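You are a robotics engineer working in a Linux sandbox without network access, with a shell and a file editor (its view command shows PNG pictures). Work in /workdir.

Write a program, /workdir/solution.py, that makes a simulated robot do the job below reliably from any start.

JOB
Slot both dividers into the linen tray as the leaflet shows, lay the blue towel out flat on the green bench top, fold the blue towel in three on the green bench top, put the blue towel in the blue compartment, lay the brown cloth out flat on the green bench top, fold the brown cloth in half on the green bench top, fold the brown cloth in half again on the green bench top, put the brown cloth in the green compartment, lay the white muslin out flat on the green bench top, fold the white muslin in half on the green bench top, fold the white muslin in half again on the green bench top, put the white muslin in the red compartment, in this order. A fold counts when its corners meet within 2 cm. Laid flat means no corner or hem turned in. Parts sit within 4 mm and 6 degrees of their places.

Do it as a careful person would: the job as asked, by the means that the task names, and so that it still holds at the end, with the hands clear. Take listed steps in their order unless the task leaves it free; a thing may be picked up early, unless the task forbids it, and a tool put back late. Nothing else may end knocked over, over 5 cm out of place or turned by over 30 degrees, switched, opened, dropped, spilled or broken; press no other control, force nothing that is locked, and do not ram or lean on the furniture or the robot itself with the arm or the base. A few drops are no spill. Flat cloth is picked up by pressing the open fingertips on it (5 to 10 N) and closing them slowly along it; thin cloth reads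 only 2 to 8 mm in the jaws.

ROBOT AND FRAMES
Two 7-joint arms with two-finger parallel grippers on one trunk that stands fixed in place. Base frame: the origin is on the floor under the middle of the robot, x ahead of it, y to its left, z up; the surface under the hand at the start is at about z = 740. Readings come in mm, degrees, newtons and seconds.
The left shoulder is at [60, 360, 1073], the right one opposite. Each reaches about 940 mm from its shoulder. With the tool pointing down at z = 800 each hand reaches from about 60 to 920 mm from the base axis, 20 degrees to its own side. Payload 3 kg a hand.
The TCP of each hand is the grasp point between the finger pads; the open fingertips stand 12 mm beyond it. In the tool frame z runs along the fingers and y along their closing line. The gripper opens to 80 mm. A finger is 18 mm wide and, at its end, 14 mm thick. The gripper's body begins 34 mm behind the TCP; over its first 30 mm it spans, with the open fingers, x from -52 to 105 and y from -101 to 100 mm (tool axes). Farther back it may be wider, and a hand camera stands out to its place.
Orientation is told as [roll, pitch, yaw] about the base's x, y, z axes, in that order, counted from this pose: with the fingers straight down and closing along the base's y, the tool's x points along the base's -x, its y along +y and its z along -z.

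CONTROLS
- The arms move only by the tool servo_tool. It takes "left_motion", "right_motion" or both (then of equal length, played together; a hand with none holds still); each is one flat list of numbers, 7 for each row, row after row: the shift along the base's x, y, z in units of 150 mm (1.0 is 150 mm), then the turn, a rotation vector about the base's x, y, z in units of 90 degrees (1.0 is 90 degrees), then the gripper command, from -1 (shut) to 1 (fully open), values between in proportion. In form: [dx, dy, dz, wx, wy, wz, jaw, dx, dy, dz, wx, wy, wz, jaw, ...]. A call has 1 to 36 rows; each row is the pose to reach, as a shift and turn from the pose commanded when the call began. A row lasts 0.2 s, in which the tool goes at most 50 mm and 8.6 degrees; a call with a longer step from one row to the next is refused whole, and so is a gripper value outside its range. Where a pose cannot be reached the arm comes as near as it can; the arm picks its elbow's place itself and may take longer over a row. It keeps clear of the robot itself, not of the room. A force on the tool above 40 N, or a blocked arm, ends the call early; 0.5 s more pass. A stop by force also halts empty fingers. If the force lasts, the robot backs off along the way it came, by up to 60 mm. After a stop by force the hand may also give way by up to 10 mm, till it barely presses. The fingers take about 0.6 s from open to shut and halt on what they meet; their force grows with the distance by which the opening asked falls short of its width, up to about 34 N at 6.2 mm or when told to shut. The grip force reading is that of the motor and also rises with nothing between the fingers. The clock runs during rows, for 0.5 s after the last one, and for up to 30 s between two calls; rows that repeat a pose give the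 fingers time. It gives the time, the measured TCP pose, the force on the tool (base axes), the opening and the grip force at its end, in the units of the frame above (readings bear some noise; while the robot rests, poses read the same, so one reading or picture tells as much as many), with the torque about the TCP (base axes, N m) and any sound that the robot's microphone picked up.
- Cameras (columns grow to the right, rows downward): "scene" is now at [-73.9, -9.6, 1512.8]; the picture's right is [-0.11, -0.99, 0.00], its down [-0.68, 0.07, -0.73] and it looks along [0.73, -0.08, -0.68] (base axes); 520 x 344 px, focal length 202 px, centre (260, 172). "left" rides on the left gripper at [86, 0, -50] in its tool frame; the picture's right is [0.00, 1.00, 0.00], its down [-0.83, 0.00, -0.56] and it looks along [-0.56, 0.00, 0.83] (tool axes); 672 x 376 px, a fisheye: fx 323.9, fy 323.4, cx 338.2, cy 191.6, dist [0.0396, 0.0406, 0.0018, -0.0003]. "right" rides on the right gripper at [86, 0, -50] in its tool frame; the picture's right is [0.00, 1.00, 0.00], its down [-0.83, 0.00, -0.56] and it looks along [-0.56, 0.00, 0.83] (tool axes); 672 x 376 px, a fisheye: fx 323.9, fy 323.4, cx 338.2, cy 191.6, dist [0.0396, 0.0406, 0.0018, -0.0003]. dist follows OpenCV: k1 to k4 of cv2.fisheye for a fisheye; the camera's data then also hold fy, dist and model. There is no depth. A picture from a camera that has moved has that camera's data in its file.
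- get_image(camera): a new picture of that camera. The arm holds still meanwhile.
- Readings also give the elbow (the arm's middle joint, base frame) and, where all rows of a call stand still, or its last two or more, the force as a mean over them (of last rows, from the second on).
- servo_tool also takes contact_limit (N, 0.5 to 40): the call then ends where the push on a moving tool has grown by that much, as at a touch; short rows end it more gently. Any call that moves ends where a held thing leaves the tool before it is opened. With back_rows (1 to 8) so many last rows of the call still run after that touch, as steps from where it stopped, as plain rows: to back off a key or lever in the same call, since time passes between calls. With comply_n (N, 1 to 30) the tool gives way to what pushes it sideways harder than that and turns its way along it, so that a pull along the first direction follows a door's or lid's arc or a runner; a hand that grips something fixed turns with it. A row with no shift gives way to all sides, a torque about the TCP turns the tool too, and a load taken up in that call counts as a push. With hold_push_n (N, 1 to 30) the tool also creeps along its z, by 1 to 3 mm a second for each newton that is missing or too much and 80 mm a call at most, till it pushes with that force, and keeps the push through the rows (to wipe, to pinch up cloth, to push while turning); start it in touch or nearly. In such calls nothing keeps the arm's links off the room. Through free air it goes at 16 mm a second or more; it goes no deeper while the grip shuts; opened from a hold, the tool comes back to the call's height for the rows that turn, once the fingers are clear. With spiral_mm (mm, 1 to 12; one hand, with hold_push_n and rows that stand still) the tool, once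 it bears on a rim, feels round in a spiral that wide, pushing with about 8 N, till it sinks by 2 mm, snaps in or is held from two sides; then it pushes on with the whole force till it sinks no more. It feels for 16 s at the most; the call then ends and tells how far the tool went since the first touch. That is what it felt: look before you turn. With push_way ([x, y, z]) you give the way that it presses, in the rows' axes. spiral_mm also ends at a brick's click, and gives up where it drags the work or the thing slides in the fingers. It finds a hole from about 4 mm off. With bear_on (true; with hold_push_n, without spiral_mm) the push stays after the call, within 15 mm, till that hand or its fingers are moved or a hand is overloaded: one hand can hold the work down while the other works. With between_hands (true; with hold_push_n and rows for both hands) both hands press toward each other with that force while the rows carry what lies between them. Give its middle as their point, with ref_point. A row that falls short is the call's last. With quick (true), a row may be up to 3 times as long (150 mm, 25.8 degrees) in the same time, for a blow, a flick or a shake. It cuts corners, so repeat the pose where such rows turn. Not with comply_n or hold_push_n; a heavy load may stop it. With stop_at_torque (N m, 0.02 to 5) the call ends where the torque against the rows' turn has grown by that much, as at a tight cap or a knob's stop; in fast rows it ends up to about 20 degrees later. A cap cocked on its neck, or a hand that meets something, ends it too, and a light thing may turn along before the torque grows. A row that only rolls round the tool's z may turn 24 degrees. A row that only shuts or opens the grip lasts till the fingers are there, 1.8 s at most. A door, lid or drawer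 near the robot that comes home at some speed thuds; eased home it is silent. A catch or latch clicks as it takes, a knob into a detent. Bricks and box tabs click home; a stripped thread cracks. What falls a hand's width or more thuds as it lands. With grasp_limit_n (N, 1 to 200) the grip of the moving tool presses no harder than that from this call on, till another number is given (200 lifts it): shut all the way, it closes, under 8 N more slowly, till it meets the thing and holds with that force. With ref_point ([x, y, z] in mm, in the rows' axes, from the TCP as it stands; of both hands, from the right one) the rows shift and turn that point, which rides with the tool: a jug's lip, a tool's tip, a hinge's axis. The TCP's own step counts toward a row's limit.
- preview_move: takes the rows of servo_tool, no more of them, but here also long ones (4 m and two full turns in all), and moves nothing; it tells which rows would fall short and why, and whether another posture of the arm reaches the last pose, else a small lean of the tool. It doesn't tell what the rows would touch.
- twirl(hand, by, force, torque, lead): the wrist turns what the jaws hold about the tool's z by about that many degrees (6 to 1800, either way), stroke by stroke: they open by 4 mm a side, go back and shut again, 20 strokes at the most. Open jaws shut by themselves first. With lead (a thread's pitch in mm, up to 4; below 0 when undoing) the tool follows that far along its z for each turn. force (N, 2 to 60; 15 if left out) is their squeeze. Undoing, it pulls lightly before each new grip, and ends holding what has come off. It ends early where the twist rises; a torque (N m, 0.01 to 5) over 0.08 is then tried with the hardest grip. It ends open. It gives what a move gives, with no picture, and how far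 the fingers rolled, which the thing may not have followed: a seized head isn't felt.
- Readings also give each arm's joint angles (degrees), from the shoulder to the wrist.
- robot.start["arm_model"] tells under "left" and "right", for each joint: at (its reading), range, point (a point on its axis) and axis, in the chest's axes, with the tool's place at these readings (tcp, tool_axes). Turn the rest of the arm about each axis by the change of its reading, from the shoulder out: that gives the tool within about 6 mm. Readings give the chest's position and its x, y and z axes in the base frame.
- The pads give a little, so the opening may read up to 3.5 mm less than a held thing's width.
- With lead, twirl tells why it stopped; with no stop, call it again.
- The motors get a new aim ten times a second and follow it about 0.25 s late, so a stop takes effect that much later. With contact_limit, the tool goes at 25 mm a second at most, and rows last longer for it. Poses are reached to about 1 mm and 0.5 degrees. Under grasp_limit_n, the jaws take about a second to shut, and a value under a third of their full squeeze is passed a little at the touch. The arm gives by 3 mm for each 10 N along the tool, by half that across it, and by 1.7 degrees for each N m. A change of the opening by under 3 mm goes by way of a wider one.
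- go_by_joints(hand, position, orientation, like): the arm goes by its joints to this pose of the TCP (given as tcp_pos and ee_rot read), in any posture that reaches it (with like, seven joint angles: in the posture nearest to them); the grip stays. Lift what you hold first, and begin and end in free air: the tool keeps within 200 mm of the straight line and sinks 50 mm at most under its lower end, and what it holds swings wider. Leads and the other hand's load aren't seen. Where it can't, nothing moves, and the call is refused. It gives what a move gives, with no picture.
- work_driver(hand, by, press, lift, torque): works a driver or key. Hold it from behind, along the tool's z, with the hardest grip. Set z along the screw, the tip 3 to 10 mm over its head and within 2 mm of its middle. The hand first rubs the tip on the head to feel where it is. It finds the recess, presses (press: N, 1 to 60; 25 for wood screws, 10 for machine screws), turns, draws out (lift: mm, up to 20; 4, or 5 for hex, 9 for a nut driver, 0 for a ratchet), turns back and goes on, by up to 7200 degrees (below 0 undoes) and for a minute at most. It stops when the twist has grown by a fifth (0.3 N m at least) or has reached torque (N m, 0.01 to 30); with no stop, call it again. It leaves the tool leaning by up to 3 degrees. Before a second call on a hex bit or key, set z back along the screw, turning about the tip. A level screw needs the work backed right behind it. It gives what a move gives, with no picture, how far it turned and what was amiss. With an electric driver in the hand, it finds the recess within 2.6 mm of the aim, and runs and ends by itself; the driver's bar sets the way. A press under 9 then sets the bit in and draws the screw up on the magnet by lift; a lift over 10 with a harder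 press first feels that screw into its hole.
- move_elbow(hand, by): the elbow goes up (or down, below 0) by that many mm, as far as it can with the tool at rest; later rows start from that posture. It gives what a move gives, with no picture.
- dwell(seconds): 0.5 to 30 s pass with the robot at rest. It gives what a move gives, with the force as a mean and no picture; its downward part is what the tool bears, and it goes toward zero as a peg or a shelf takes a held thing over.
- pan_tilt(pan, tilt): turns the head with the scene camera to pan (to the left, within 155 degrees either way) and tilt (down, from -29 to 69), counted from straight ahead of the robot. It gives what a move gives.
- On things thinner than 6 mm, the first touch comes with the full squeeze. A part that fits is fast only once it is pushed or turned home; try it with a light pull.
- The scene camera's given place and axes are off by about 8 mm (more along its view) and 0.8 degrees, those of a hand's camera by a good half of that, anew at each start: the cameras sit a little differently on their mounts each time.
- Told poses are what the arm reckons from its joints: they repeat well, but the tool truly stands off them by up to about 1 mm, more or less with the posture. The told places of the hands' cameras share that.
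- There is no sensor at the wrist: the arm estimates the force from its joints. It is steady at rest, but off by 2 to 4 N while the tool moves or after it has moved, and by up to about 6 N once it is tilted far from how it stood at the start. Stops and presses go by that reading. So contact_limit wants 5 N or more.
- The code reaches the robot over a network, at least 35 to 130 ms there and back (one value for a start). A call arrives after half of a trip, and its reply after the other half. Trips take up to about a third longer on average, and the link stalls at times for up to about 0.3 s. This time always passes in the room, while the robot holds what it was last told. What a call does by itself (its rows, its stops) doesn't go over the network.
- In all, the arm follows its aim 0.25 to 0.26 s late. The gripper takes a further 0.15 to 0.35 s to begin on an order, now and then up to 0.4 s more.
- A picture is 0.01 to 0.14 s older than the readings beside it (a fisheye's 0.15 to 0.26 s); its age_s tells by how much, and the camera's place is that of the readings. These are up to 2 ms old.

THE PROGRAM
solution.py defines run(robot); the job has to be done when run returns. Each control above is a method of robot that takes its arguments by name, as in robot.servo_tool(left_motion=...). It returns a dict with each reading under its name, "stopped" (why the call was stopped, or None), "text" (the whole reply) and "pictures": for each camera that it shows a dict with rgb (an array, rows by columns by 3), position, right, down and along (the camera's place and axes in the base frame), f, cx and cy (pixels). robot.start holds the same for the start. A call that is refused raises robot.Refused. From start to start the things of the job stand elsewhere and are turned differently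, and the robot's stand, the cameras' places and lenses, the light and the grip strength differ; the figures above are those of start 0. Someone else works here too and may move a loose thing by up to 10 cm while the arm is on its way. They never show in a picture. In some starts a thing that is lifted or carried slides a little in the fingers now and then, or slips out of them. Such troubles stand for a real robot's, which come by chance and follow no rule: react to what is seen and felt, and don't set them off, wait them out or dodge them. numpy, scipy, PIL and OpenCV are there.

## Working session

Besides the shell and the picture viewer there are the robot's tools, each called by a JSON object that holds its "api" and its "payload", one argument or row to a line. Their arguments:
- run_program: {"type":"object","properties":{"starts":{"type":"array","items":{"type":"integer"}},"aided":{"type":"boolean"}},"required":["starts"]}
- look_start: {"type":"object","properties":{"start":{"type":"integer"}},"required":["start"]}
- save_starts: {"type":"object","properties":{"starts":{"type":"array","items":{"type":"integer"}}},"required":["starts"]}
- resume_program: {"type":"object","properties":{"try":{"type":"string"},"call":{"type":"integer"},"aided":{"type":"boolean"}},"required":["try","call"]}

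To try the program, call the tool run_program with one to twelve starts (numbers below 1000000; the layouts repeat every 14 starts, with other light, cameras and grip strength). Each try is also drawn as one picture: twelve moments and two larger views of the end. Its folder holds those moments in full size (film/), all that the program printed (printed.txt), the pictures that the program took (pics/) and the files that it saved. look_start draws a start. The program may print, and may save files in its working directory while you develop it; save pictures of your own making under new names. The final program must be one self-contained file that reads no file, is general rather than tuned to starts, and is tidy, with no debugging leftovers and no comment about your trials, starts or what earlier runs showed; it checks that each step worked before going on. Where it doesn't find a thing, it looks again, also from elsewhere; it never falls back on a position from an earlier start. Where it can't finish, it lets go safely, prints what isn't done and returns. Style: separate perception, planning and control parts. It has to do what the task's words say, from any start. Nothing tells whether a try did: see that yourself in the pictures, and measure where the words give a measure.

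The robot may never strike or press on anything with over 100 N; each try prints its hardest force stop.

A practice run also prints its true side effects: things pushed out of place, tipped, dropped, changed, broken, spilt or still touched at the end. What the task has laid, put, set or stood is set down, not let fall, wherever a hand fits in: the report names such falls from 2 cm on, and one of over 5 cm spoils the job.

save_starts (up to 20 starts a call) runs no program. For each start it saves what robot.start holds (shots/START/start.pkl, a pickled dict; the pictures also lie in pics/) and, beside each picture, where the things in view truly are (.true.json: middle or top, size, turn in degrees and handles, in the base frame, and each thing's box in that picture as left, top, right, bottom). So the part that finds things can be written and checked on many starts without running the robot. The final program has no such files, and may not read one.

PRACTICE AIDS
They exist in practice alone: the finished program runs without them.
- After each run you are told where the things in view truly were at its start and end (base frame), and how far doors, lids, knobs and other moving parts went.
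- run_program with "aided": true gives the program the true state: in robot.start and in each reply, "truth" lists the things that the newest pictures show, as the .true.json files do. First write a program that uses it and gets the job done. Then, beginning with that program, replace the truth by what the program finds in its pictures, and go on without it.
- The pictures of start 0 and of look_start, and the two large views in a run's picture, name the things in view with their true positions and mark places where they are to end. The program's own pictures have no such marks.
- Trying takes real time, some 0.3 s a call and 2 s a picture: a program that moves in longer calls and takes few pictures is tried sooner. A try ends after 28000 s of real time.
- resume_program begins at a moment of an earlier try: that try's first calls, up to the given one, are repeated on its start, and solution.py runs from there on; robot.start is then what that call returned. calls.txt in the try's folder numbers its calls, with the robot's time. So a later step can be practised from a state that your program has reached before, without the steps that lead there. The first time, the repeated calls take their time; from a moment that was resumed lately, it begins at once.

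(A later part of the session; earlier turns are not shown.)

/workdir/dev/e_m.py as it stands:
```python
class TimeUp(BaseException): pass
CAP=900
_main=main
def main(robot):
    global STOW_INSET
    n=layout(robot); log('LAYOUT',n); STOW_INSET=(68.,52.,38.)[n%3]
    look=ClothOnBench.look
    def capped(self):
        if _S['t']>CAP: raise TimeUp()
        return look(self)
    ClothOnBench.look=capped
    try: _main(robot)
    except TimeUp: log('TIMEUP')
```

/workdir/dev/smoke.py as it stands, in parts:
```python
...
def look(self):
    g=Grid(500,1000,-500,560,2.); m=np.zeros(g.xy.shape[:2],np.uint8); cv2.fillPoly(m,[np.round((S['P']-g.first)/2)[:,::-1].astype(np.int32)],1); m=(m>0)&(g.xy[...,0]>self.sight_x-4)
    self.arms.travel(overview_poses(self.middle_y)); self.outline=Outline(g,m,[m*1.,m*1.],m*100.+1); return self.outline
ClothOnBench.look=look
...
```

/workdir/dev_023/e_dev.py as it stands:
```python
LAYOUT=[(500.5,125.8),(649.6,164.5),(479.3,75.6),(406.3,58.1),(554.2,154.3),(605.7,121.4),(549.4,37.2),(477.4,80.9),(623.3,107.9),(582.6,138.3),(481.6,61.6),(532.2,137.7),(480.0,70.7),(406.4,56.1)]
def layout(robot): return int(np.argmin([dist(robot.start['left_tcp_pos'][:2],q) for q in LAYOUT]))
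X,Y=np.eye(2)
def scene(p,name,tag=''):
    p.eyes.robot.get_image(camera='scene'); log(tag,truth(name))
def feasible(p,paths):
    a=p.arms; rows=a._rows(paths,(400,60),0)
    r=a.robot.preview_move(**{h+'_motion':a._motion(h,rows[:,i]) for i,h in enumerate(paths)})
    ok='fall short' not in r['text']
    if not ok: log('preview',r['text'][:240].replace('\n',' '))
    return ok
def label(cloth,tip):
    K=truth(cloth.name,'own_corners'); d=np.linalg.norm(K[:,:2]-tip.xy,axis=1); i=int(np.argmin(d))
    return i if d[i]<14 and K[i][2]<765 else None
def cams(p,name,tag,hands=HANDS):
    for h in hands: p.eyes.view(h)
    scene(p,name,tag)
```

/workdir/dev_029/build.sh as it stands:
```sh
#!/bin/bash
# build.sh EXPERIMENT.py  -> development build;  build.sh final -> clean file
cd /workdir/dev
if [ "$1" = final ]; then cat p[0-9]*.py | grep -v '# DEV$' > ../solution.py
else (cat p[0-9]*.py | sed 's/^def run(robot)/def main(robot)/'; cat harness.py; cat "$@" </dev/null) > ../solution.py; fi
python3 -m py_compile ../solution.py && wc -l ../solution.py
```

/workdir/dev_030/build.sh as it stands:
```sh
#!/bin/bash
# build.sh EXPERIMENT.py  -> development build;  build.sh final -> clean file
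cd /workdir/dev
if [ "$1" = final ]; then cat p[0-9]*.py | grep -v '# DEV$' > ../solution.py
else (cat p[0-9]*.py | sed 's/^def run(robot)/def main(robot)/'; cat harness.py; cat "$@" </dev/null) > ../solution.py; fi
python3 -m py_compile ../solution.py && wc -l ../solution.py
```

```bash
cd /workdir/dev; sed -i 's/self.arms.travel(overview_poses(self.middle_y));/self.arms.travel({h:drawn_into_reach(h,q) for h,q in overview_poses(self.middle_y).items()});/' smoke.py; python3 smoke.py 2>&1 | uniq -c | tail -30; python3 smoke.py -v 2>&1 | grep -v -E "^(LOOK|tips|clamp|over)" | sed -n '1,12p;48,66p' | cut -c1-150
```

```text
      1 0 blue towel ok 140
      1 0 brown cloth ok 138
      1 0 white muslin ok 138
      1 100 blue towel ok 139
      1 100 brown cloth ok 136
      1 100 white muslin ok 135
      1 -50 blue towel ok 140
      1 -50 brown cloth ok 139
      1 -50 white muslin ok 138
ACT iron 3 doubt 29
ACT iron 180 doubt 30
shove [-20.   0.] -95 {'left': array([614.,  31.]), 'right': array([ 836., -171.])}
shove [-18.   1.] -87 {'left': array([620.,  38.]), 'right': array([ 827., -179.])}
ACT 1.03 ('pair', [None, None], -1.0)
pinch {'left': (2, array([613., 123., 758.]), -90, 0), 'right': (2, array([ 
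taut 425 [2, 2] None
ACT iron 0 doubt 28
ACT iron 180 doubt 31
shove [-30.  -0.] -95 {'left': array([636.,  22.]), 'right': array([ 835., -161.])}
shove [-18.  -0.] -87 {'left': array([620.,  38.]), 'right': array([ 827., -178.])}
ACT 1.01 ('pair', [None, None], -1.0)
shove [-15.   0.] 95 {'left': array([819.,  21.]), 'right': array([ 620., -161.])}
shove [-0.  0.] 85 {'left': array([806.,  41.]), 'right': array([ 604., -181.])}
ACT 1.04 ('pair', [None, None], -1.0)
pinch {'left': (2, array([619.,  53., 758.]), -90, 0), 'right': (2, array([ 
taut 298 [2, 2] None
ACT iron 0 doubt 30
ACT iron -180 doubt 30
shove [-21.  -0.] 95 {'left': array([825.,  21.]), 'right': array([ 626., -161.])}
shove [-0.  0.] 85 {'left': array([806.,  41.]), 'right': array([ 604., -181.])}
ACT 1.01 ('pair', [None, None], -1.0)
pinch {'left': (2, array([660.,  50., 758.]), -84, 0), 'right': (2, array([ 
taut 298 [2, 2] None
ACT 0.94 ('pair', [None, None], 1.0)
pinch {'left': (2, array([789.,  55., 758.]), -84, 0), 'right': (2, array([ 
taut 298 [2, 2] None
ACT 1.01 ('pair', [None, None], -1.0)
pinch {'left': (2, array([660.,  50., 758.]), -84, 0), 'right': (2, array([ 
taut 298 [2, 2] None
ACT 0.94 ('pair', [None, None], 1.0)
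```

```bash
cd /workdir; dev/build.sh e_dev.py e_m.py; cp -r dev dev_031
```

```text
2216 ../solution.py
```

{"api": "run_program", "payload": {
  "starts": [0,1,2,3,4,5,6,7,8,9,10,11],
  "aided": true
}}

```text
start 0: the program ran to its end; ended at 905 s after 531 calls; force stops 0; side effects: none; picture: runs/031_start0/film.png
truly, at the start (base frame, mm): long divider middle [783.0, -336.0, 761.0], turned -92.0 degrees; short divider middle [917.0, -207.0, 761.0], turned 4.0 degrees; blue towel middle [682.0, -182.0, 758.0], its own corners [[754.0, -91.0, 752.0], [655.0, -137.0, 741.0], [665.0, -208.0, 794.0], [711.0, -249.0, 741.0]], 24% lying open; green bench top top [913.0, -195.0, 740.0], turned -90.0 degrees; blue compartment top [756.0, -666.0, 746.0], turned -90.0 degrees; brown cloth middle [751.0, 73.0, 757.0], its own corners [[823.0, 69.0, 741.0], [734.0, 164.0, 767.0], [641.0, 83.0, 741.0], [829.0, -28.0, 741.0]], 35% lying open; green compartment top [847.0, -483.0, 746.0], turned -90.0 degrees; white muslin middle [728.0, 319.0, 756.0], its own corners [[786.0, 326.0, 741.0], [716.0, 360.0, 741.0], [587.0, 330.0, 741.0], [787.0, 220.0, 741.0]], 38% lying open; red compartment top [664.0, -483.0, 746.0], turned -90.0 degrees; linen tray middle [756.0, -575.0, 760.0], turned -90.0 degrees; gift box left front ear middle [623.0, -359.0, 581.0], turned to -0.0 degrees (shut 90.0, open 0.0); gift box left side middle [623.0, -257.0, 581.0], turned to 0.0 degrees (shut 90.0, open 0.0)
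truly, at the end (base frame, mm): long divider middle [754.0, -576.0, 767.0], turned -89.0 degrees; short divider middle [753.0, -486.0, 767.0], turned 0.0 degrees; blue towel middle [730.0, -665.0, 750.0], its own corners [[587.0, -725.0, 757.0], [879.0, -719.0, 748.0], [879.0, -602.0, 762.0], [601.0, -608.0, 760.0]], 34% lying open; green bench top top [913.0, -195.0, 740.0], turned -90.0 degrees; brown cloth middle [840.0, -475.0, 761.0], its own corners [[771.0, -542.0, 747.0], [768.0, -542.0, 747.0], [768.0, -483.0, 753.0], [838.0, -486.0, 747.0]], 23% lying open; green compartment top [845.0, -483.0, 746.0], turned -89.0 degrees; white muslin middle [657.0, -29.0, 744.0], its own corners [[724.0, -90.0, 745.0], [725.0, -91.0, 741.0], [728.0, -94.0, 741.0], [723.0, -86.0, 744.0]], 26% lying open; red compartment top [662.0, -486.0, 746.0], turned -89.0 degrees; gift box left lid wing middle [634.0, -54.0, 581.0], turned to 0.0 degrees (shut 90.0, open 0.0); gift box left back ear middle [624.0, -155.0, 581.0], turned to 0.0 degrees (shut 90.0, open 0.0); gift box left side middle [623.0, -257.0, 581.0], turned to 0.0 degrees (shut 90.0, open 0.0); gift box left front ear middle [623.0, -359.0, 581.0], turned to -0.0 degrees (shut 90.0, open 0.0)
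truly, parts that move: gift box left front ear turns from 90 (shut) to 0 (open) degrees: -0 at the start, -0 to -0 on the way, -0 at the end; gift box left side turns from 90 (shut) to 0 (open) degrees: 0 at the start, 0 to 0 on the way, 0 at the end; gift box left back ear turns from 90 (shut) to 0 (open) degrees: 0 at the start, 0 to 0 on the way, 0 at the end; gift box left lid wing turns from 90 (shut) to 0 (open) degrees: 0 at the start, 0 to 0 on the way, 0 at the end

start 1: the program ran to its end; ended at 928 s after 523 calls; force stops 1, the hardest at 40 N; side effects: none; picture: runs/031_start1/film.png
truly, at the start (base frame, mm): long divider middle [767.0, -244.0, 761.0], turned -93.0 degrees; short divider middle [872.0, -72.0, 761.0], turned -10.0 degrees; blue towel middle [721.0, -78.0, 759.0], its own corners [[780.0, 25.0, 743.0], [694.0, -36.0, 741.0], [650.0, -92.0, 775.0], [830.0, -178.0, 741.0]], 29% lying open; blue compartment top [756.0, -566.0, 746.0], turned -90.0 degrees; brown cloth middle [740.0, 169.0, 757.0], its own corners [[821.0, 200.0, 741.0], [735.0, 267.0, 767.0], [635.0, 155.0, 741.0], [835.0, 87.0, 742.0]], 38% lying open; green compartment top [847.0, -383.0, 746.0], turned -90.0 degrees; white muslin middle [725.0, 428.0, 755.0], its own corners [[781.0, 446.0, 741.0], [722.0, 487.0, 752.0], [581.0, 422.0, 741.0], [795.0, 344.0, 741.0]], 37% lying open; red compartment top [664.0, -383.0, 746.0], turned -90.0 degrees; linen tray middle [756.0, -475.0, 760.0], turned -90.0 degrees; gift box left front ear middle [623.0, -259.0, 581.0], turned to -0.0 degrees (shut 90.0, open 0.0); gift box left lid wing middle [634.0, 46.0, 581.0], turned to 0.0 degrees (shut 90.0, open 0.0); gift box left side middle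 [623.0, -157.0, 581.0], turned to 0.0 degrees (shut 90.0, open 0.0)
truly, at the end (base frame, mm): long divider middle [750.0, -477.0, 767.0], turned -89.0 degrees; short divider middle [750.0, -387.0, 767.0], turned 1.0 degrees; blue towel middle [732.0, -568.0, 749.0], its own corners [[879.0, -630.0, 751.0], [584.0, -627.0, 754.0], [585.0, -501.0, 755.0], [878.0, -501.0, 759.0]], 35% lying open; green bench top top [913.0, -95.0, 740.0], turned -90.0 degrees; blue compartment top [752.0, -568.0, 746.0], turned -89.0 degrees; brown cloth middle [860.0, -344.0, 761.0], its own corners [[800.0, -472.0, 746.0], [789.0, -227.0, 741.0], [820.0, -325.0, 760.0], [768.0, -421.0, 747.0]], 42% lying open; green compartment top [841.0, -384.0, 746.0], turned -89.0 degrees; white muslin middle [746.0, 12.0, 746.0], its own corners [[619.0, -88.0, 741.0], [853.0, -89.0, 741.0], [837.0, 70.0, 779.0], [636.0, 24.0, 748.0]], 63% lying open; red compartment top [658.0, -387.0, 746.0], turned -89.0 degrees; gift box left lid wing middle [634.0, 46.0, 581.0], turned to 0.0 degrees (shut 90.0, open 0.0); gift box left back ear middle [624.0, -55.0, 581.0], turned to 0.0 degrees (shut 90.0, open 0.0); gift box left side middle [623.0, -157.0, 581.0], turned to 0.0 degrees (shut 90.0, open 0.0); gift box left front ear middle [623.0, -259.0, 581.0], turned to -0.0 degrees (shut 90.0, open 0.0); linen tray middle [751.0, -477.0, 760.0], turned -89.0 degrees
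truly, parts that move: gift box left front ear turns from 90 (shut) to 0 (open) degrees: -0 at the start, -0 to -0 on the way, -0 at the end; gift box left lid wing turns from 90 (shut) to 0 (open) degrees: 0 at the start, 0 to 0 on the way, 0 at the end; gift box left side turns from 90 (shut) to 0 (open) degrees: 0 at the start, 0 to 0 on the way, 0 at the end; gift box left back ear turns from 90 (shut) to 0 (open) degrees: 0 at the start, 0 to 0 on the way, 0 at the end

start 2: the program ran to its end; ended at 902 s after 515 calls; force stops 1, the hardest at 40 N; side effects: none; picture: runs/031_start2/film.png
truly, at the start (base frame, mm): long divider middle [787.0, -335.0, 761.0], turned -88.0 degrees; short divider middle [913.0, -191.0, 761.0], turned -23.0 degrees; blue towel middle [672.0, -175.0, 756.0], its own corners [[741.0, -86.0, 741.0], [646.0, -120.0, 741.0], [622.0, -197.0, 794.0], [769.0, -284.0, 741.0]], 28% lying open; green bench top top [913.0, -195.0, 740.0], turned -90.0 degrees; blue compartment top [756.0, -666.0, 746.0], turned -90.0 degrees; brown cloth middle [796.0, 91.0, 755.0], its own corners [[876.0, 143.0, 741.0], [755.0, 180.0, 768.0], [690.0, 69.0, 741.0], [893.0, -3.0, 742.0]], 38% lying open; green compartment top [847.0, -483.0, 746.0], turned -90.0 degrees; white muslin middle [714.0, 287.0, 755.0], its own corners [[792.0, 309.0, 741.0], [724.0, 347.0, 749.0], [572.0, 301.0, 741.0], [772.0, 172.0, 741.0]], 40% lying open; red compartment top [664.0, -483.0, 746.0], turned -90.0 degrees
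truly, at the end (base frame, mm): long divider middle [751.0, -579.0, 767.0], turned -90.0 degrees; short divider middle [751.0, -488.0, 767.0], turned 0.0 degrees; blue towel middle [725.0, -674.0, 750.0], its own corners [[588.0, -610.0, 758.0], [870.0, -615.0, 760.0], [866.0, -740.0, 757.0], [576.0, -730.0, 759.0]], 34% lying open; green bench top top [913.0, -195.0, 740.0], turned -90.0 degrees; blue compartment top [752.0, -670.0, 746.0], turned -90.0 degrees; brown cloth middle [876.0, -448.0, 763.0], its own corners [[772.0, -541.0, 747.0], [862.0, -558.0, 747.0], [820.0, -345.0, 748.0], [820.0, -456.0, 751.0]], 33% lying open; green compartment top [843.0, -487.0, 746.0], turned -90.0 degrees; white muslin middle [706.0, -70.0, 741.0], its own corners [[574.0, 69.0, 741.0], [840.0, 58.0, 750.0], [843.0, -198.0, 742.0], [570.0, -205.0, 747.0]], 96% lying open; red compartment top [660.0, -488.0, 746.0], turned -90.0 degrees; gift box left back ear middle [624.0, -155.0, 581.0], turned to 0.0 degrees (shut 90.0, open 0.0); gift box left lid wing middle [634.0, -54.0, 581.0], turned to 0.0 degrees (shut 90.0, open 0.0); gift box left side middle [623.0, -257.0, 581.0], turned to 0.0 degrees (shut 90.0, open 0.0); gift box left front ear middle [623.0, -359.0, 581.0], turned to -0.0 degrees (shut 90.0, open 0.0); tray leaflet middle [1125.0, -299.0, 873.0], turned -96.0 degrees; linen tray middle [752.0, -579.0, 760.0], turned -90.0 degrees
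truly, parts that move: gift box left front ear turns from 90 (shut) to 0 (open) degrees: -0 at the start, -0 to -0 on the way, -0 at the end; gift box left side turns from 90 (shut) to 0 (open) degrees: 0 at the start, 0 to 0 on the way, 0 at the end; gift box left back ear turns from 90 (shut) to 0 (open) degrees: 0 at the start, 0 to 0 on the way, 0 at the end; gift box left lid wing turns from 90 (shut) to 0 (open) degrees: 0 at the start, 0 to 0 on the way, 0 at the end

start 3: the program ran to its end; ended at 164 s after 110 calls; force stops 0; side effects: none; picture: runs/031_start3/film.png
truly, at the start (base frame, mm): long divider middle [763.0, -334.0, 761.0], turned -87.0 degrees; short divider middle [890.0, -216.0, 761.0], turned 27.0 degrees; blue towel middle [686.0, -165.0, 759.0], its own corners [[763.0, -83.0, 742.0], [663.0, -123.0, 741.0], [628.0, -143.0, 768.0], [775.0, -251.0, 741.0]], 24% lying open; green bench top top [913.0, -195.0, 740.0], turned -90.0 degrees; blue compartment top [756.0, -666.0, 746.0], turned -90.0 degrees; brown cloth middle [796.0, 91.0, 755.0], its own corners [[876.0, 143.0, 741.0], [755.0, 180.0, 768.0], [690.0, 69.0, 741.0], [893.0, -3.0, 742.0]], 38% lying open; green compartment top [847.0, -483.0, 746.0], turned -90.0 degrees; white muslin middle [714.0, 287.0, 755.0], its own corners [[792.0, 309.0, 741.0], [724.0, 347.0, 749.0], [572.0, 301.0, 741.0], [772.0, 172.0, 741.0]], 40% lying open; red compartment top [664.0, -483.0, 746.0], turned -90.0 degrees; linen tray middle [756.0, -575.0, 760.0], turned -90.0 degrees
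truly, at the end (base frame, mm): long divider middle [760.0, -574.0, 767.0], turned -90.0 degrees; short divider middle [762.0, -464.0, 770.0], turned -88.0 degrees; blue towel middle [686.0, -165.0, 759.0], its own corners [[763.0, -83.0, 742.0], [663.0, -123.0, 741.0], [628.0, -143.0, 768.0], [775.0, -251.0, 741.0]], 24% lying open; green bench top top [913.0, -195.0, 740.0], turned -90.0 degrees; blue compartment top [760.0, -666.0, 746.0], turned -90.0 degrees; brown cloth middle [796.0, 91.0, 755.0], its own corners [[876.0, 143.0, 741.0], [755.0, 180.0, 768.0], [690.0, 69.0, 741.0], [893.0, -3.0, 742.0]], 38% lying open; green compartment top [851.0, -482.0, 746.0], turned -90.0 degrees; white muslin middle [714.0, 287.0, 755.0], its own corners [[792.0, 309.0, 741.0], [724.0, 347.0, 749.0], [572.0, 301.0, 741.0], [772.0, 172.0, 741.0]], 40% lying open; red compartment top [668.0, -483.0, 746.0], turned -90.0 degrees; linen tray middle [760.0, -574.0, 760.0], turned -90.0 degrees
truly, parts that move: gift box left front ear turns from 90 (shut) to 0 (open) degrees: -0 at the start, -0 to -0 on the way, -0 at the end; gift box left side turns from 90 (shut) to 0 (open) degrees: 0 at the start, 0 to 0 on the way, 0 at the end; gift box left back ear turns from 90 (shut) to 0 (open) degrees: 0 at the start, 0 to 0 on the way, 0 at the end; gift box left lid wing turns from 90 (shut) to 0 (open) degrees: 0 at the start, 0 to 0 on the way, 0 at the end
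Could not slot in the short divider: the short divider is no longer where it was.
Not done: slot in the short divider; lay out, fold and put away the blue towel; lay out, fold and put away the brown cloth; lay out, fold and put away the white muslin

start 4: the program ran to its end; ended at 179 s after 119 calls; force stops 0; side effects: none; picture: runs/031_start4/film.png
truly, at the start (base frame, mm): long divider middle [781.0, -344.0, 761.0], turned -96.0 degrees; short divider middle [909.0, -158.0, 761.0], turned 16.0 degrees; blue towel middle [677.0, -174.0, 758.0], its own corners [[745.0, -74.0, 741.0], [649.0, -130.0, 741.0], [614.0, -191.0, 782.0], [779.0, -253.0, 741.0]], 27% lying open; green bench top top [913.0, -195.0, 740.0], turned -90.0 degrees; blue compartment top [756.0, -666.0, 746.0], turned -90.0 degrees; brown cloth middle [820.0, 72.0, 756.0], its own corners [[867.0, 102.0, 741.0], [813.0, 166.0, 772.0], [714.0, 77.0, 741.0], [894.0, -38.0, 742.0]], 35% lying open; green compartment top [847.0, -483.0, 746.0], turned -90.0 degrees; white muslin middle [707.0, 315.0, 755.0], its own corners [[767.0, 330.0, 741.0], [709.0, 364.0, 742.0], [562.0, 316.0, 741.0], [773.0, 213.0, 741.0]], 40% lying open; red compartment top [664.0, -483.0, 746.0], turned -90.0 degrees; linen tray middle [756.0, -575.0, 760.0], turned -90.0 degrees
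truly, at the end (base frame, mm): long divider middle [759.0, -577.0, 767.0], turned -90.0 degrees; short divider middle [794.0, -338.0, 745.0], turned -54.0 degrees; blue towel middle [677.0, -174.0, 758.0], its own corners [[745.0, -74.0, 741.0], [649.0, -130.0, 741.0], [614.0, -191.0, 782.0], [779.0, -253.0, 741.0]], 27% lying open; green bench top top [913.0, -195.0, 740.0], turned -90.0 degrees; blue compartment top [760.0, -668.0, 746.0], turned -90.0 degrees; brown cloth middle [820.0, 72.0, 756.0], its own corners [[867.0, 102.0, 741.0], [813.0, 166.0, 772.0], [714.0, 77.0, 741.0], [894.0, -38.0, 742.0]], 35% lying open; green compartment top [851.0, -485.0, 746.0], turned -90.0 degrees; white muslin middle [707.0, 315.0, 755.0], its own corners [[767.0, 330.0, 741.0], [709.0, 364.0, 742.0], [562.0, 316.0, 741.0], [773.0, 213.0, 741.0]], 40% lying open; red compartment top [668.0, -485.0, 746.0], turned -90.0 degrees; linen tray middle [760.0, -577.0, 760.0], turned -90.0 degrees
truly, parts that move: gift box left front ear turns from 90 (shut) to 0 (open) degrees: -0 at the start, -0 to -0 on the way, -0 at the end; gift box left side turns from 90 (shut) to 0 (open) degrees: 0 at the start, 0 to 0 on the way, 0 at the end; gift box left back ear turns from 90 (shut) to 0 (open) degrees: 0 at the start, 0 to 0 on the way, 0 at the end; gift box left lid wing turns from 90 (shut) to 0 (open) degrees: 0 at the start, 0 to 0 on the way, 0 at the end
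Could not slot in the short divider: the short divider is no longer where it was.
Not done: slot in the short divider; lay out, fold and put away the blue towel; lay out, fold and put away the brown cloth; lay out, fold and put away the white muslin

start 5: the program ran to its end; ended at 909 s after 512 calls; force stops 0; side effects: none; picture: runs/031_start5/film.png
truly, at the start (base frame, mm): long divider middle [745.0, -336.0, 761.0], turned -88.0 degrees; short divider middle [897.0, -150.0, 761.0], turned -10.0 degrees; blue towel middle [713.0, -184.0, 758.0], its own corners [[783.0, -79.0, 741.0], [674.0, -122.0, 741.0], [659.0, -182.0, 783.0], [770.0, -229.0, 741.0]], 26% lying open; green bench top top [913.0, -195.0, 740.0], turned -90.0 degrees; blue compartment top [756.0, -666.0, 746.0], turned -90.0 degrees; brown cloth middle [768.0, 59.0, 756.0], its own corners [[838.0, 99.0, 741.0], [757.0, 159.0, 766.0], [649.0, 34.0, 741.0], [869.0, -18.0, 742.0]], 36% lying open; green compartment top [847.0, -483.0, 746.0], turned -90.0 degrees; white muslin middle [714.0, 287.0, 755.0], its own corners [[792.0, 309.0, 741.0], [724.0, 347.0, 749.0], [572.0, 301.0, 741.0], [772.0, 172.0, 741.0]], 40% lying open; red compartment top [664.0, -483.0, 746.0], turned -90.0 degrees
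truly, at the end (base frame, mm): long divider middle [761.0, -577.0, 767.0], turned -90.0 degrees; short divider middle [761.0, -486.0, 767.0], turned 0.0 degrees; blue towel middle [742.0, -664.0, 749.0], its own corners [[602.0, -596.0, 757.0], [890.0, -598.0, 750.0], [890.0, -724.0, 751.0], [597.0, -722.0, 758.0]], 34% lying open; green bench top top [913.0, -195.0, 740.0], turned -90.0 degrees; brown cloth middle [658.0, -26.0, 743.0], its own corners [[728.0, -92.0, 747.0], [731.0, -64.0, 744.0], [727.0, -74.0, 745.0], [730.0, -95.0, 747.0]], 28% lying open; green compartment top [852.0, -485.0, 746.0], turned -90.0 degrees; white muslin middle [716.0, 285.0, 753.0], its own corners [[805.0, 297.0, 741.0], [728.0, 350.0, 748.0], [571.0, 301.0, 741.0], [772.0, 168.0, 741.0]], 43% lying open; red compartment top [669.0, -485.0, 746.0], turned -90.0 degrees; gift box left lid wing middle [634.0, -54.0, 581.0], turned to 0.0 degrees (shut 90.0, open 0.0); gift box left back ear middle [624.0, -155.0, 581.0], turned to 0.0 degrees (shut 90.0, open 0.0); gift box left side middle [623.0, -257.0, 581.0], turned to 0.0 degrees (shut 90.0, open 0.0); gift box left front ear middle [623.0, -359.0, 581.0], turned to -0.0 degrees (shut 90.0, open 0.0)
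truly, parts that move: gift box left front ear turns from 90 (shut) to 0 (open) degrees: -0 at the start, -0 to -0 on the way, -0 at the end; gift box left side turns from 90 (shut) to 0 (open) degrees: 0 at the start, 0 to 0 on the way, 0 at the end; gift box left back ear turns from 90 (shut) to 0 (open) degrees: 0 at the start, 0 to 0 on the way, 0 at the end; gift box left lid wing turns from 90 (shut) to 0 (open) degrees: 0 at the start, 0 to 0 on the way, 0 at the end

start 6: the program ran to its end; ended at 902 s after 515 calls; force stops 0; side effects: none; picture: runs/031_start6/film.png
truly, at the start (base frame, mm): long divider middle [764.0, -382.0, 761.0], turned -92.0 degrees; short divider middle [856.0, -245.0, 761.0], turned 2.0 degrees; blue towel middle [674.0, -221.0, 760.0], its own corners [[748.0, -128.0, 741.0], [649.0, -179.0, 741.0], [621.0, -246.0, 788.0], [773.0, -281.0, 741.0]], 25% lying open; green bench top top [913.0, -245.0, 740.0], turned -90.0 degrees; blue compartment top [756.0, -716.0, 746.0], turned -90.0 degrees; brown cloth middle [731.0, 2.0, 755.0], its own corners [[795.0, 43.0, 741.0], [662.0, 82.0, 762.0], [634.0, 1.0, 741.0], [830.0, -86.0, 741.0]], 36% lying open; green compartment top [847.0, -533.0, 746.0], turned -90.0 degrees; white muslin middle [729.0, 286.0, 755.0], its own corners [[780.0, 300.0, 741.0], [715.0, 338.0, 741.0], [590.0, 276.0, 741.0], [794.0, 214.0, 741.0]], 31% lying open; red compartment top [664.0, -533.0, 746.0], turned -90.0 degrees
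truly, at the end (base frame, mm): long divider middle [752.0, -627.0, 767.0], turned -89.0 degrees; short divider middle [752.0, -536.0, 767.0], turned 1.0 degrees; blue towel middle [721.0, -711.0, 751.0], its own corners [[871.0, -757.0, 749.0], [581.0, -777.0, 760.0], [578.0, -651.0, 755.0], [865.0, -644.0, 759.0]], 33% lying open; green bench top top [913.0, -245.0, 740.0], turned -90.0 degrees; blue compartment top [754.0, -718.0, 746.0], turned -89.0 degrees; brown cloth middle [829.0, -535.0, 752.0], its own corners [[771.0, -602.0, 755.0], [771.0, -597.0, 757.0], [764.0, -548.0, 747.0], [793.0, -580.0, 747.0]], 25% lying open; green compartment top [843.0, -534.0, 746.0], turned -89.0 degrees; white muslin middle [634.0, -34.0, 743.0], its own corners [[576.0, -102.0, 741.0], [588.0, -101.0, 742.0], [558.0, -95.0, 741.0], [559.0, -93.0, 743.0]], 27% lying open; red compartment top [660.0, -537.0, 746.0], turned -89.0 degrees; gift box left lid wing middle [634.0, -104.0, 581.0], turned to 0.0 degrees (shut 90.0, open 0.0); gift box left back ear middle [624.0, -205.0, 581.0], turned to 0.0 degrees (shut 90.0, open 0.0); gift box left side middle [623.0, -307.0, 581.0], turned to 0.0 degrees (shut 90.0, open 0.0); gift box left front ear middle [623.0, -409.0, 581.0], turned to -0.0 degrees (shut 90.0, open 0.0); side plate middle [440.0, 845.0, 830.0], turned 0.0 degrees
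truly, parts that move: gift box left front ear turns from 90 (shut) to 0 (open) degrees: -0 at the start, -0 to -0 on the way, -0 at the end; gift box left side turns from 90 (shut) to 0 (open) degrees: 0 at the start, 0 to 0 on the way, 0 at the end; gift box left back ear turns from 90 (shut) to 0 (open) degrees: 0 at the start, 0 to 0 on the way, 0 at the end; gift box left lid wing turns from 90 (shut) to 0 (open) degrees: 0 at the start, 0 to 0 on the way, 0 at the end

start 7: the program ran to its end; ended at 901 s after 508 calls; force stops 0; side effects: none; picture: runs/031_start7/film.png
truly, at the start (base frame, mm): long divider middle [721.0, -338.0, 761.0], turned -92.0 degrees; short divider middle [899.0, -173.0, 761.0], turned 18.0 degrees; blue towel middle [694.0, -177.0, 758.0], its own corners [[747.0, -75.0, 741.0], [673.0, -130.0, 741.0], [632.0, -197.0, 789.0], [798.0, -273.0, 741.0]], 28% lying open; green bench top top [913.0, -195.0, 740.0], turned -90.0 degrees; blue compartment top [756.0, -666.0, 746.0], turned -90.0 degrees; brown cloth middle [807.0, 51.0, 755.0], its own corners [[875.0, 88.0, 741.0], [774.0, 151.0, 767.0], [690.0, 49.0, 741.0], [888.0, -59.0, 742.0]], 38% lying open; green compartment top [847.0, -483.0, 746.0], turned -90.0 degrees; white muslin middle [721.0, 315.0, 758.0], its own corners [[797.0, 335.0, 741.0], [732.0, 373.0, 747.0], [614.0, 317.0, 741.0], [781.0, 210.0, 741.0]], 31% lying open; red compartment top [664.0, -483.0, 746.0], turned -90.0 degrees
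truly, at the end (base frame, mm): long divider middle [761.0, -576.0, 767.0], turned -90.0 degrees; short divider middle [761.0, -486.0, 767.0], turned 0.0 degrees; blue towel middle [729.0, -660.0, 751.0], its own corners [[596.0, -598.0, 775.0], [874.0, -594.0, 758.0], [877.0, -717.0, 756.0], [595.0, -721.0, 771.0]], 33% lying open; green bench top top [913.0, -195.0, 740.0], turned -90.0 degrees; blue compartment top [761.0, -667.0, 746.0], turned -90.0 degrees; brown cloth middle [627.0, -35.0, 745.0], its own corners [[559.0, -96.0, 741.0], [577.0, -102.0, 741.0], [554.0, -95.0, 745.0], [553.0, -93.0, 741.0]], 26% lying open; green compartment top [852.0, -484.0, 746.0], turned -90.0 degrees; white muslin middle [721.0, 315.0, 758.0], its own corners [[797.0, 335.0, 741.0], [732.0, 373.0, 747.0], [614.0, 317.0, 741.0], [781.0, 210.0, 741.0]], 31% lying open; red compartment top [669.0, -485.0, 746.0], turned -90.0 degrees; gift box left lid wing middle [634.0, -54.0, 581.0], turned to 0.0 degrees (shut 90.0, open 0.0); gift box left back ear middle [624.0, -155.0, 581.0], turned to 0.0 degrees (shut 90.0, open 0.0); gift box left side middle [623.0, -257.0, 581.0], turned to 0.0 degrees (shut 90.0, open 0.0); gift box left front ear middle [623.0, -359.0, 581.0], turned to -0.0 degrees (shut 90.0, open 0.0)
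truly, parts that move: gift box left front ear turns from 90 (shut) to 0 (open) degrees: -0 at the start, -0 to -0 on the way, -0 at the end; gift box left side turns from 90 (shut) to 0 (open) degrees: 0 at the start, 0 to 0 on the way, 0 at the end; gift box left back ear turns from 90 (shut) to 0 (open) degrees: 0 at the start, 0 to 0 on the way, 0 at the end; gift box left lid wing turns from 90 (shut) to 0 (open) degrees: 0 at the start, 0 to 0 on the way, 0 at the end

start 8: the program ran to its end; ended at 882 s after 520 calls; force stops 1, the hardest at 40 N; side effects: none; picture: runs/031_start8/film.png
truly, at the start (base frame, mm): long divider middle [761.0, -332.0, 761.0], turned -88.0 degrees; short divider middle [917.0, -175.0, 761.0], turned 28.0 degrees; blue towel middle [694.0, -177.0, 758.0], its own corners [[747.0, -75.0, 741.0], [673.0, -130.0, 741.0], [632.0, -197.0, 789.0], [798.0, -273.0, 741.0]], 28% lying open; green bench top top [913.0, -195.0, 740.0], turned -90.0 degrees; blue compartment top [756.0, -666.0, 746.0], turned -90.0 degrees; brown cloth middle [776.0, 62.0, 757.0], its own corners [[840.0, 96.0, 741.0], [747.0, 164.0, 768.0], [677.0, 61.0, 745.0], [831.0, -22.0, 741.0]], 34% lying open; green compartment top [847.0, -483.0, 746.0], turned -90.0 degrees; white muslin middle [748.0, 314.0, 758.0], its own corners [[812.0, 323.0, 741.0], [754.0, 369.0, 742.0], [640.0, 316.0, 742.0], [814.0, 223.0, 741.0]], 30% lying open; red compartment top [664.0, -483.0, 746.0], turned -90.0 degrees
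truly, at the end (base frame, mm): long divider middle [747.0, -577.0, 767.0], turned -90.0 degrees; short divider middle [747.0, -487.0, 767.0], turned 0.0 degrees; blue towel middle [720.0, -670.0, 751.0], its own corners [[868.0, -720.0, 749.0], [578.0, -723.0, 749.0], [574.0, -607.0, 764.0], [868.0, -611.0, 764.0]], 33% lying open; green bench top top [913.0, -195.0, 740.0], turned -90.0 degrees; blue compartment top [748.0, -668.0, 746.0], turned -90.0 degrees; brown cloth middle [820.0, -497.0, 752.0], its own corners [[753.0, -556.0, 768.0], [774.0, -561.0, 750.0], [754.0, -552.0, 766.0], [753.0, -559.0, 766.0]], 26% lying open; green compartment top [838.0, -485.0, 746.0], turned -90.0 degrees; white muslin middle [634.0, -497.0, 749.0], its own corners [[571.0, -554.0, 766.0], [570.0, -557.0, 762.0], [570.0, -562.0, 760.0], [572.0, -553.0, 762.0]], 26% lying open; red compartment top [655.0, -486.0, 746.0], turned -90.0 degrees; linen tray middle [747.0, -577.0, 760.0], turned -90.0 degrees
truly, parts that move: gift box left front ear turns from 90 (shut) to 0 (open) degrees: -0 at the start, -0 to -0 on the way, -0 at the end; gift box left side turns from 90 (shut) to 0 (open) degrees: 0 at the start, 0 to 0 on the way, 0 at the end; gift box left back ear turns from 90 (shut) to 0 (open) degrees: 0 at the start, 0 to 0 on the way, 0 at the end; gift box left lid wing turns from 90 (shut) to 0 (open) degrees: 0 at the start, 0 to 0 on the way, 0 at the end
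The dividers are in their slots, and the three cloths lie folded in their compartments.

start 9: the program ran to its end; ended at 898 s after 521 calls; force stops 0; side effects: none; picture: runs/031_start9/film.png
truly, at the start (base frame, mm): long divider middle [749.0, -235.0, 761.0], turned -92.0 degrees; short divider middle [856.0, -101.0, 761.0], turned -23.0 degrees; blue towel middle [726.0, -78.0, 758.0], its own corners [[799.0, 28.0, 749.0], [699.0, -31.0, 741.0], [679.0, -116.0, 788.0], [784.0, -156.0, 741.0]], 29% lying open; green bench top top [913.0, -95.0, 740.0], turned -90.0 degrees; blue compartment top [756.0, -566.0, 746.0], turned -90.0 degrees; brown cloth middle [770.0, 180.0, 758.0], its own corners [[854.0, 245.0, 745.0], [758.0, 256.0, 773.0], [723.0, 196.0, 741.0], [852.0, 79.0, 741.0]], 31% lying open; green compartment top [847.0, -383.0, 746.0], turned -90.0 degrees; white muslin middle [719.0, 424.0, 755.0], its own corners [[772.0, 436.0, 741.0], [704.0, 466.0, 752.0], [572.0, 409.0, 744.0], [797.0, 357.0, 741.0]], 37% lying open; red compartment top [664.0, -383.0, 746.0], turned -90.0 degrees; linen tray middle [756.0, -475.0, 760.0], turned -90.0 degrees
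truly, at the end (base frame, mm): long divider middle [745.0, -475.0, 767.0], turned -89.0 degrees; short divider middle [744.0, -384.0, 767.0], turned 1.0 degrees; blue towel middle [721.0, -569.0, 750.0], its own corners [[869.0, -631.0, 751.0], [575.0, -634.0, 751.0], [581.0, -508.0, 771.0], [867.0, -519.0, 754.0]], 34% lying open; green bench top top [913.0, -95.0, 740.0], turned -90.0 degrees; blue compartment top [748.0, -566.0, 746.0], turned -89.0 degrees; brown cloth middle [815.0, -383.0, 750.0], its own corners [[753.0, -450.0, 748.0], [754.0, -450.0, 749.0], [752.0, -444.0, 751.0], [763.0, -438.0, 747.0]], 26% lying open; green compartment top [835.0, -381.0, 746.0], turned -89.0 degrees; white muslin middle [633.0, -389.0, 750.0], its own corners [[571.0, -455.0, 757.0], [568.0, -452.0, 757.0], [569.0, -452.0, 747.0], [576.0, -458.0, 751.0]], 26% lying open; red compartment top [652.0, -385.0, 746.0], turned -89.0 degrees; linen tray middle [746.0, -475.0, 760.0], turned -89.0 degrees
truly, parts that move: gift box left front ear turns from 90 (shut) to 0 (open) degrees: -0 at the start, -0 to -0 on the way, -0 at the end; gift box left side turns from 90 (shut) to 0 (open) degrees: 0 at the start, 0 to 0 on the way, 0 at the end; gift box left back ear turns from 90 (shut) to 0 (open) degrees: 0 at the start, 0 to 0 on the way, 0 at the end; gift box left lid wing turns from 90 (shut) to 0 (open) degrees: 0 at the start, 0 to 0 on the way, 0 at the end
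The dividers are in their slots, and the three cloths lie folded in their compartments.

start 10: the program ran to its end; ended at 918 s after 523 calls; force stops 0; side effects: none; picture: runs/031_start10/film.png
truly, at the start (base frame, mm): long divider middle [739.0, -344.0, 761.0], turned -87.0 degrees; short divider middle [907.0, -209.0, 761.0], turned 9.0 degrees; blue towel middle [645.0, -164.0, 758.0], its own corners [[707.0, -63.0, 742.0], [617.0, -109.0, 741.0], [588.0, -194.0, 785.0], [688.0, -234.0, 741.0]], 26% lying open; green bench top top [913.0, -195.0, 740.0], turned -90.0 degrees; blue compartment top [756.0, -666.0, 746.0], turned -90.0 degrees; brown cloth middle [732.0, 77.0, 756.0], its own corners [[802.0, 107.0, 741.0], [715.0, 141.0, 772.0], [626.0, 65.0, 741.0], [825.0, -15.0, 742.0]], 34% lying open; green compartment top [847.0, -483.0, 746.0], turned -90.0 degrees; white muslin middle [708.0, 318.0, 756.0], its own corners [[767.0, 334.0, 741.0], [712.0, 359.0, 741.0], [592.0, 333.0, 742.0], [772.0, 222.0, 741.0]], 33% lying open; red compartment top [664.0, -483.0, 746.0], turned -90.0 degrees
truly, at the end (base frame, mm): long divider middle [749.0, -580.0, 767.0], turned -89.0 degrees; short divider middle [749.0, -488.0, 767.0], turned 1.0 degrees; blue towel middle [724.0, -674.0, 749.0], its own corners [[580.0, -609.0, 762.0], [870.0, -605.0, 753.0], [875.0, -728.0, 750.0], [579.0, -740.0, 751.0]], 35% lying open; green bench top top [913.0, -195.0, 740.0], turned -90.0 degrees; blue compartment top [752.0, -671.0, 746.0], turned -89.0 degrees; brown cloth middle [867.0, -417.0, 767.0], its own corners [[845.0, -307.0, 745.0], [797.0, -376.0, 741.0], [784.0, -542.0, 748.0], [826.0, -379.0, 779.0]], 32%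 lying open; green compartment top [840.0, -487.0, 746.0], turned -89.0 degrees; white muslin middle [667.0, -72.0, 748.0], its own corners [[708.0, -145.0, 742.0], [663.0, -214.0, 750.0], [700.0, -158.0, 742.0], [721.0, 70.0, 748.0]], 44% lying open; red compartment top [657.0, -490.0, 746.0], turned -89.0 degrees; gift box left lid wing middle [634.0, -54.0, 581.0], turned to 0.0 degrees (shut 90.0, open 0.0); gift box left back ear middle [624.0, -155.0, 581.0], turned to 0.0 degrees (shut 90.0, open 0.0); linen tray middle [750.0, -580.0, 760.0], turned -89.0 degrees; gift box left side middle [623.0, -257.0, 581.0], turned to 0.0 degrees (shut 90.0, open 0.0)
truly, parts that move: gift box left front ear turns from 90 (shut) to 0 (open) degrees: -0 at the start, -0 to -0 on the way, -0 at the end; gift box left side turns from 90 (shut) to 0 (open) degrees: 0 at the start, 0 to 0 on the way, 0 at the end; gift box left back ear turns from 90 (shut) to 0 (open) degrees: 0 at the start, 0 to 0 on the way, 0 at the end; gift box left lid wing turns from 90 (shut) to 0 (open) degrees: 0 at the start, 0 to 0 on the way, 0 at the end

start 11: the program ran to its end; ended at 921 s after 508 calls; force stops 0; side effects: none; picture: runs/031_start11/film.png
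truly, at the start (base frame, mm): long divider middle [726.0, -336.0, 761.0], turned -88.0 degrees; short divider middle [876.0, -176.0, 761.0], turned 29.0 degrees; blue towel middle [744.0, -174.0, 757.0], its own corners [[817.0, -67.0, 741.0], [725.0, -119.0, 741.0], [573.0, -269.0, 741.0], [795.0, -251.0, 742.0]], 34% lying open; green bench top top [913.0, -195.0, 740.0], turned -90.0 degrees; blue compartment top [756.0, -666.0, 746.0], turned -90.0 degrees; brown cloth middle [764.0, 56.0, 755.0], its own corners [[844.0, 109.0, 741.0], [736.0, 132.0, 775.0], [661.0, 43.0, 746.0], [866.0, -31.0, 742.0]], 39% lying open; green compartment top [847.0, -483.0, 746.0], turned -90.0 degrees; white muslin middle [692.0, 319.0, 755.0], its own corners [[760.0, 345.0, 741.0], [692.0, 378.0, 749.0], [543.0, 315.0, 742.0], [753.0, 225.0, 741.0]], 39% lying open; red compartment top [664.0, -483.0, 746.0], turned -90.0 degrees; linen tray middle [756.0, -575.0, 760.0], turned -90.0 degrees; gift box left front ear middle [623.0, -359.0, 581.0], turned to -0.0 degrees (shut 90.0, open 0.0); gift box left side middle [623.0, -257.0, 581.0], turned to 0.0 degrees (shut 90.0, open 0.0)
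truly, at the end (base frame, mm): long divider middle [760.0, -578.0, 767.0], turned -90.0 degrees; short divider middle [760.0, -487.0, 767.0], turned 0.0 degrees; blue towel middle [727.0, -666.0, 750.0], its own corners [[875.0, -723.0, 755.0], [595.0, -725.0, 768.0], [594.0, -603.0, 775.0], [867.0, -609.0, 769.0]], 34% lying open; green bench top top [913.0, -195.0, 740.0], turned -90.0 degrees; brown cloth middle [653.0, -43.0, 744.0], its own corners [[711.0, 93.0, 747.0], [718.0, 94.0, 741.0], [735.0, -175.0, 744.0], [704.0, -179.0, 750.0]], 52% lying open; green compartment top [851.0, -486.0, 746.0], turned -90.0 degrees; white muslin middle [692.0, 319.0, 755.0], its own corners [[760.0, 345.0, 741.0], [692.0, 378.0, 749.0], [543.0, 315.0, 742.0], [753.0, 225.0, 741.0]], 39% lying open; red compartment top [668.0, -486.0, 746.0], turned -90.0 degrees; gift box left back ear middle [624.0, -155.0, 581.0], turned to 0.0 degrees (shut 90.0, open 0.0); gift box left side middle [623.0, -257.0, 581.0], turned to 0.0 degrees (shut 90.0, open 0.0); gift box left lid wing middle [634.0, -54.0, 581.0], turned to 0.0 degrees (shut 90.0, open 0.0); gift box left front ear middle [623.0, -359.0, 581.0], turned to -0.0 degrees (shut 90.0, open 0.0); linen tray middle [760.0, -577.0, 760.0], turned -90.0 degrees; tray leaflet middle [1121.0, -317.0, 873.0], turned -88.0 degrees
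truly, parts that move: gift box left front ear turns from 90 (shut) to 0 (open) degrees: -0 at the start, -0 to -0 on the way, -0 at the end; gift box left side turns from 90 (shut) to 0 (open) degrees: 0 at the start, 0 to 0 on the way, 0 at the end; gift box left back ear turns from 90 (shut) to 0 (open) degrees: 0 at the start, 0 to 0 on the way, 0 at the end; gift box left lid wing turns from 90 (shut) to 0 (open) degrees: 0 at the start, 0 to 0 on the way, 0 at the end
```

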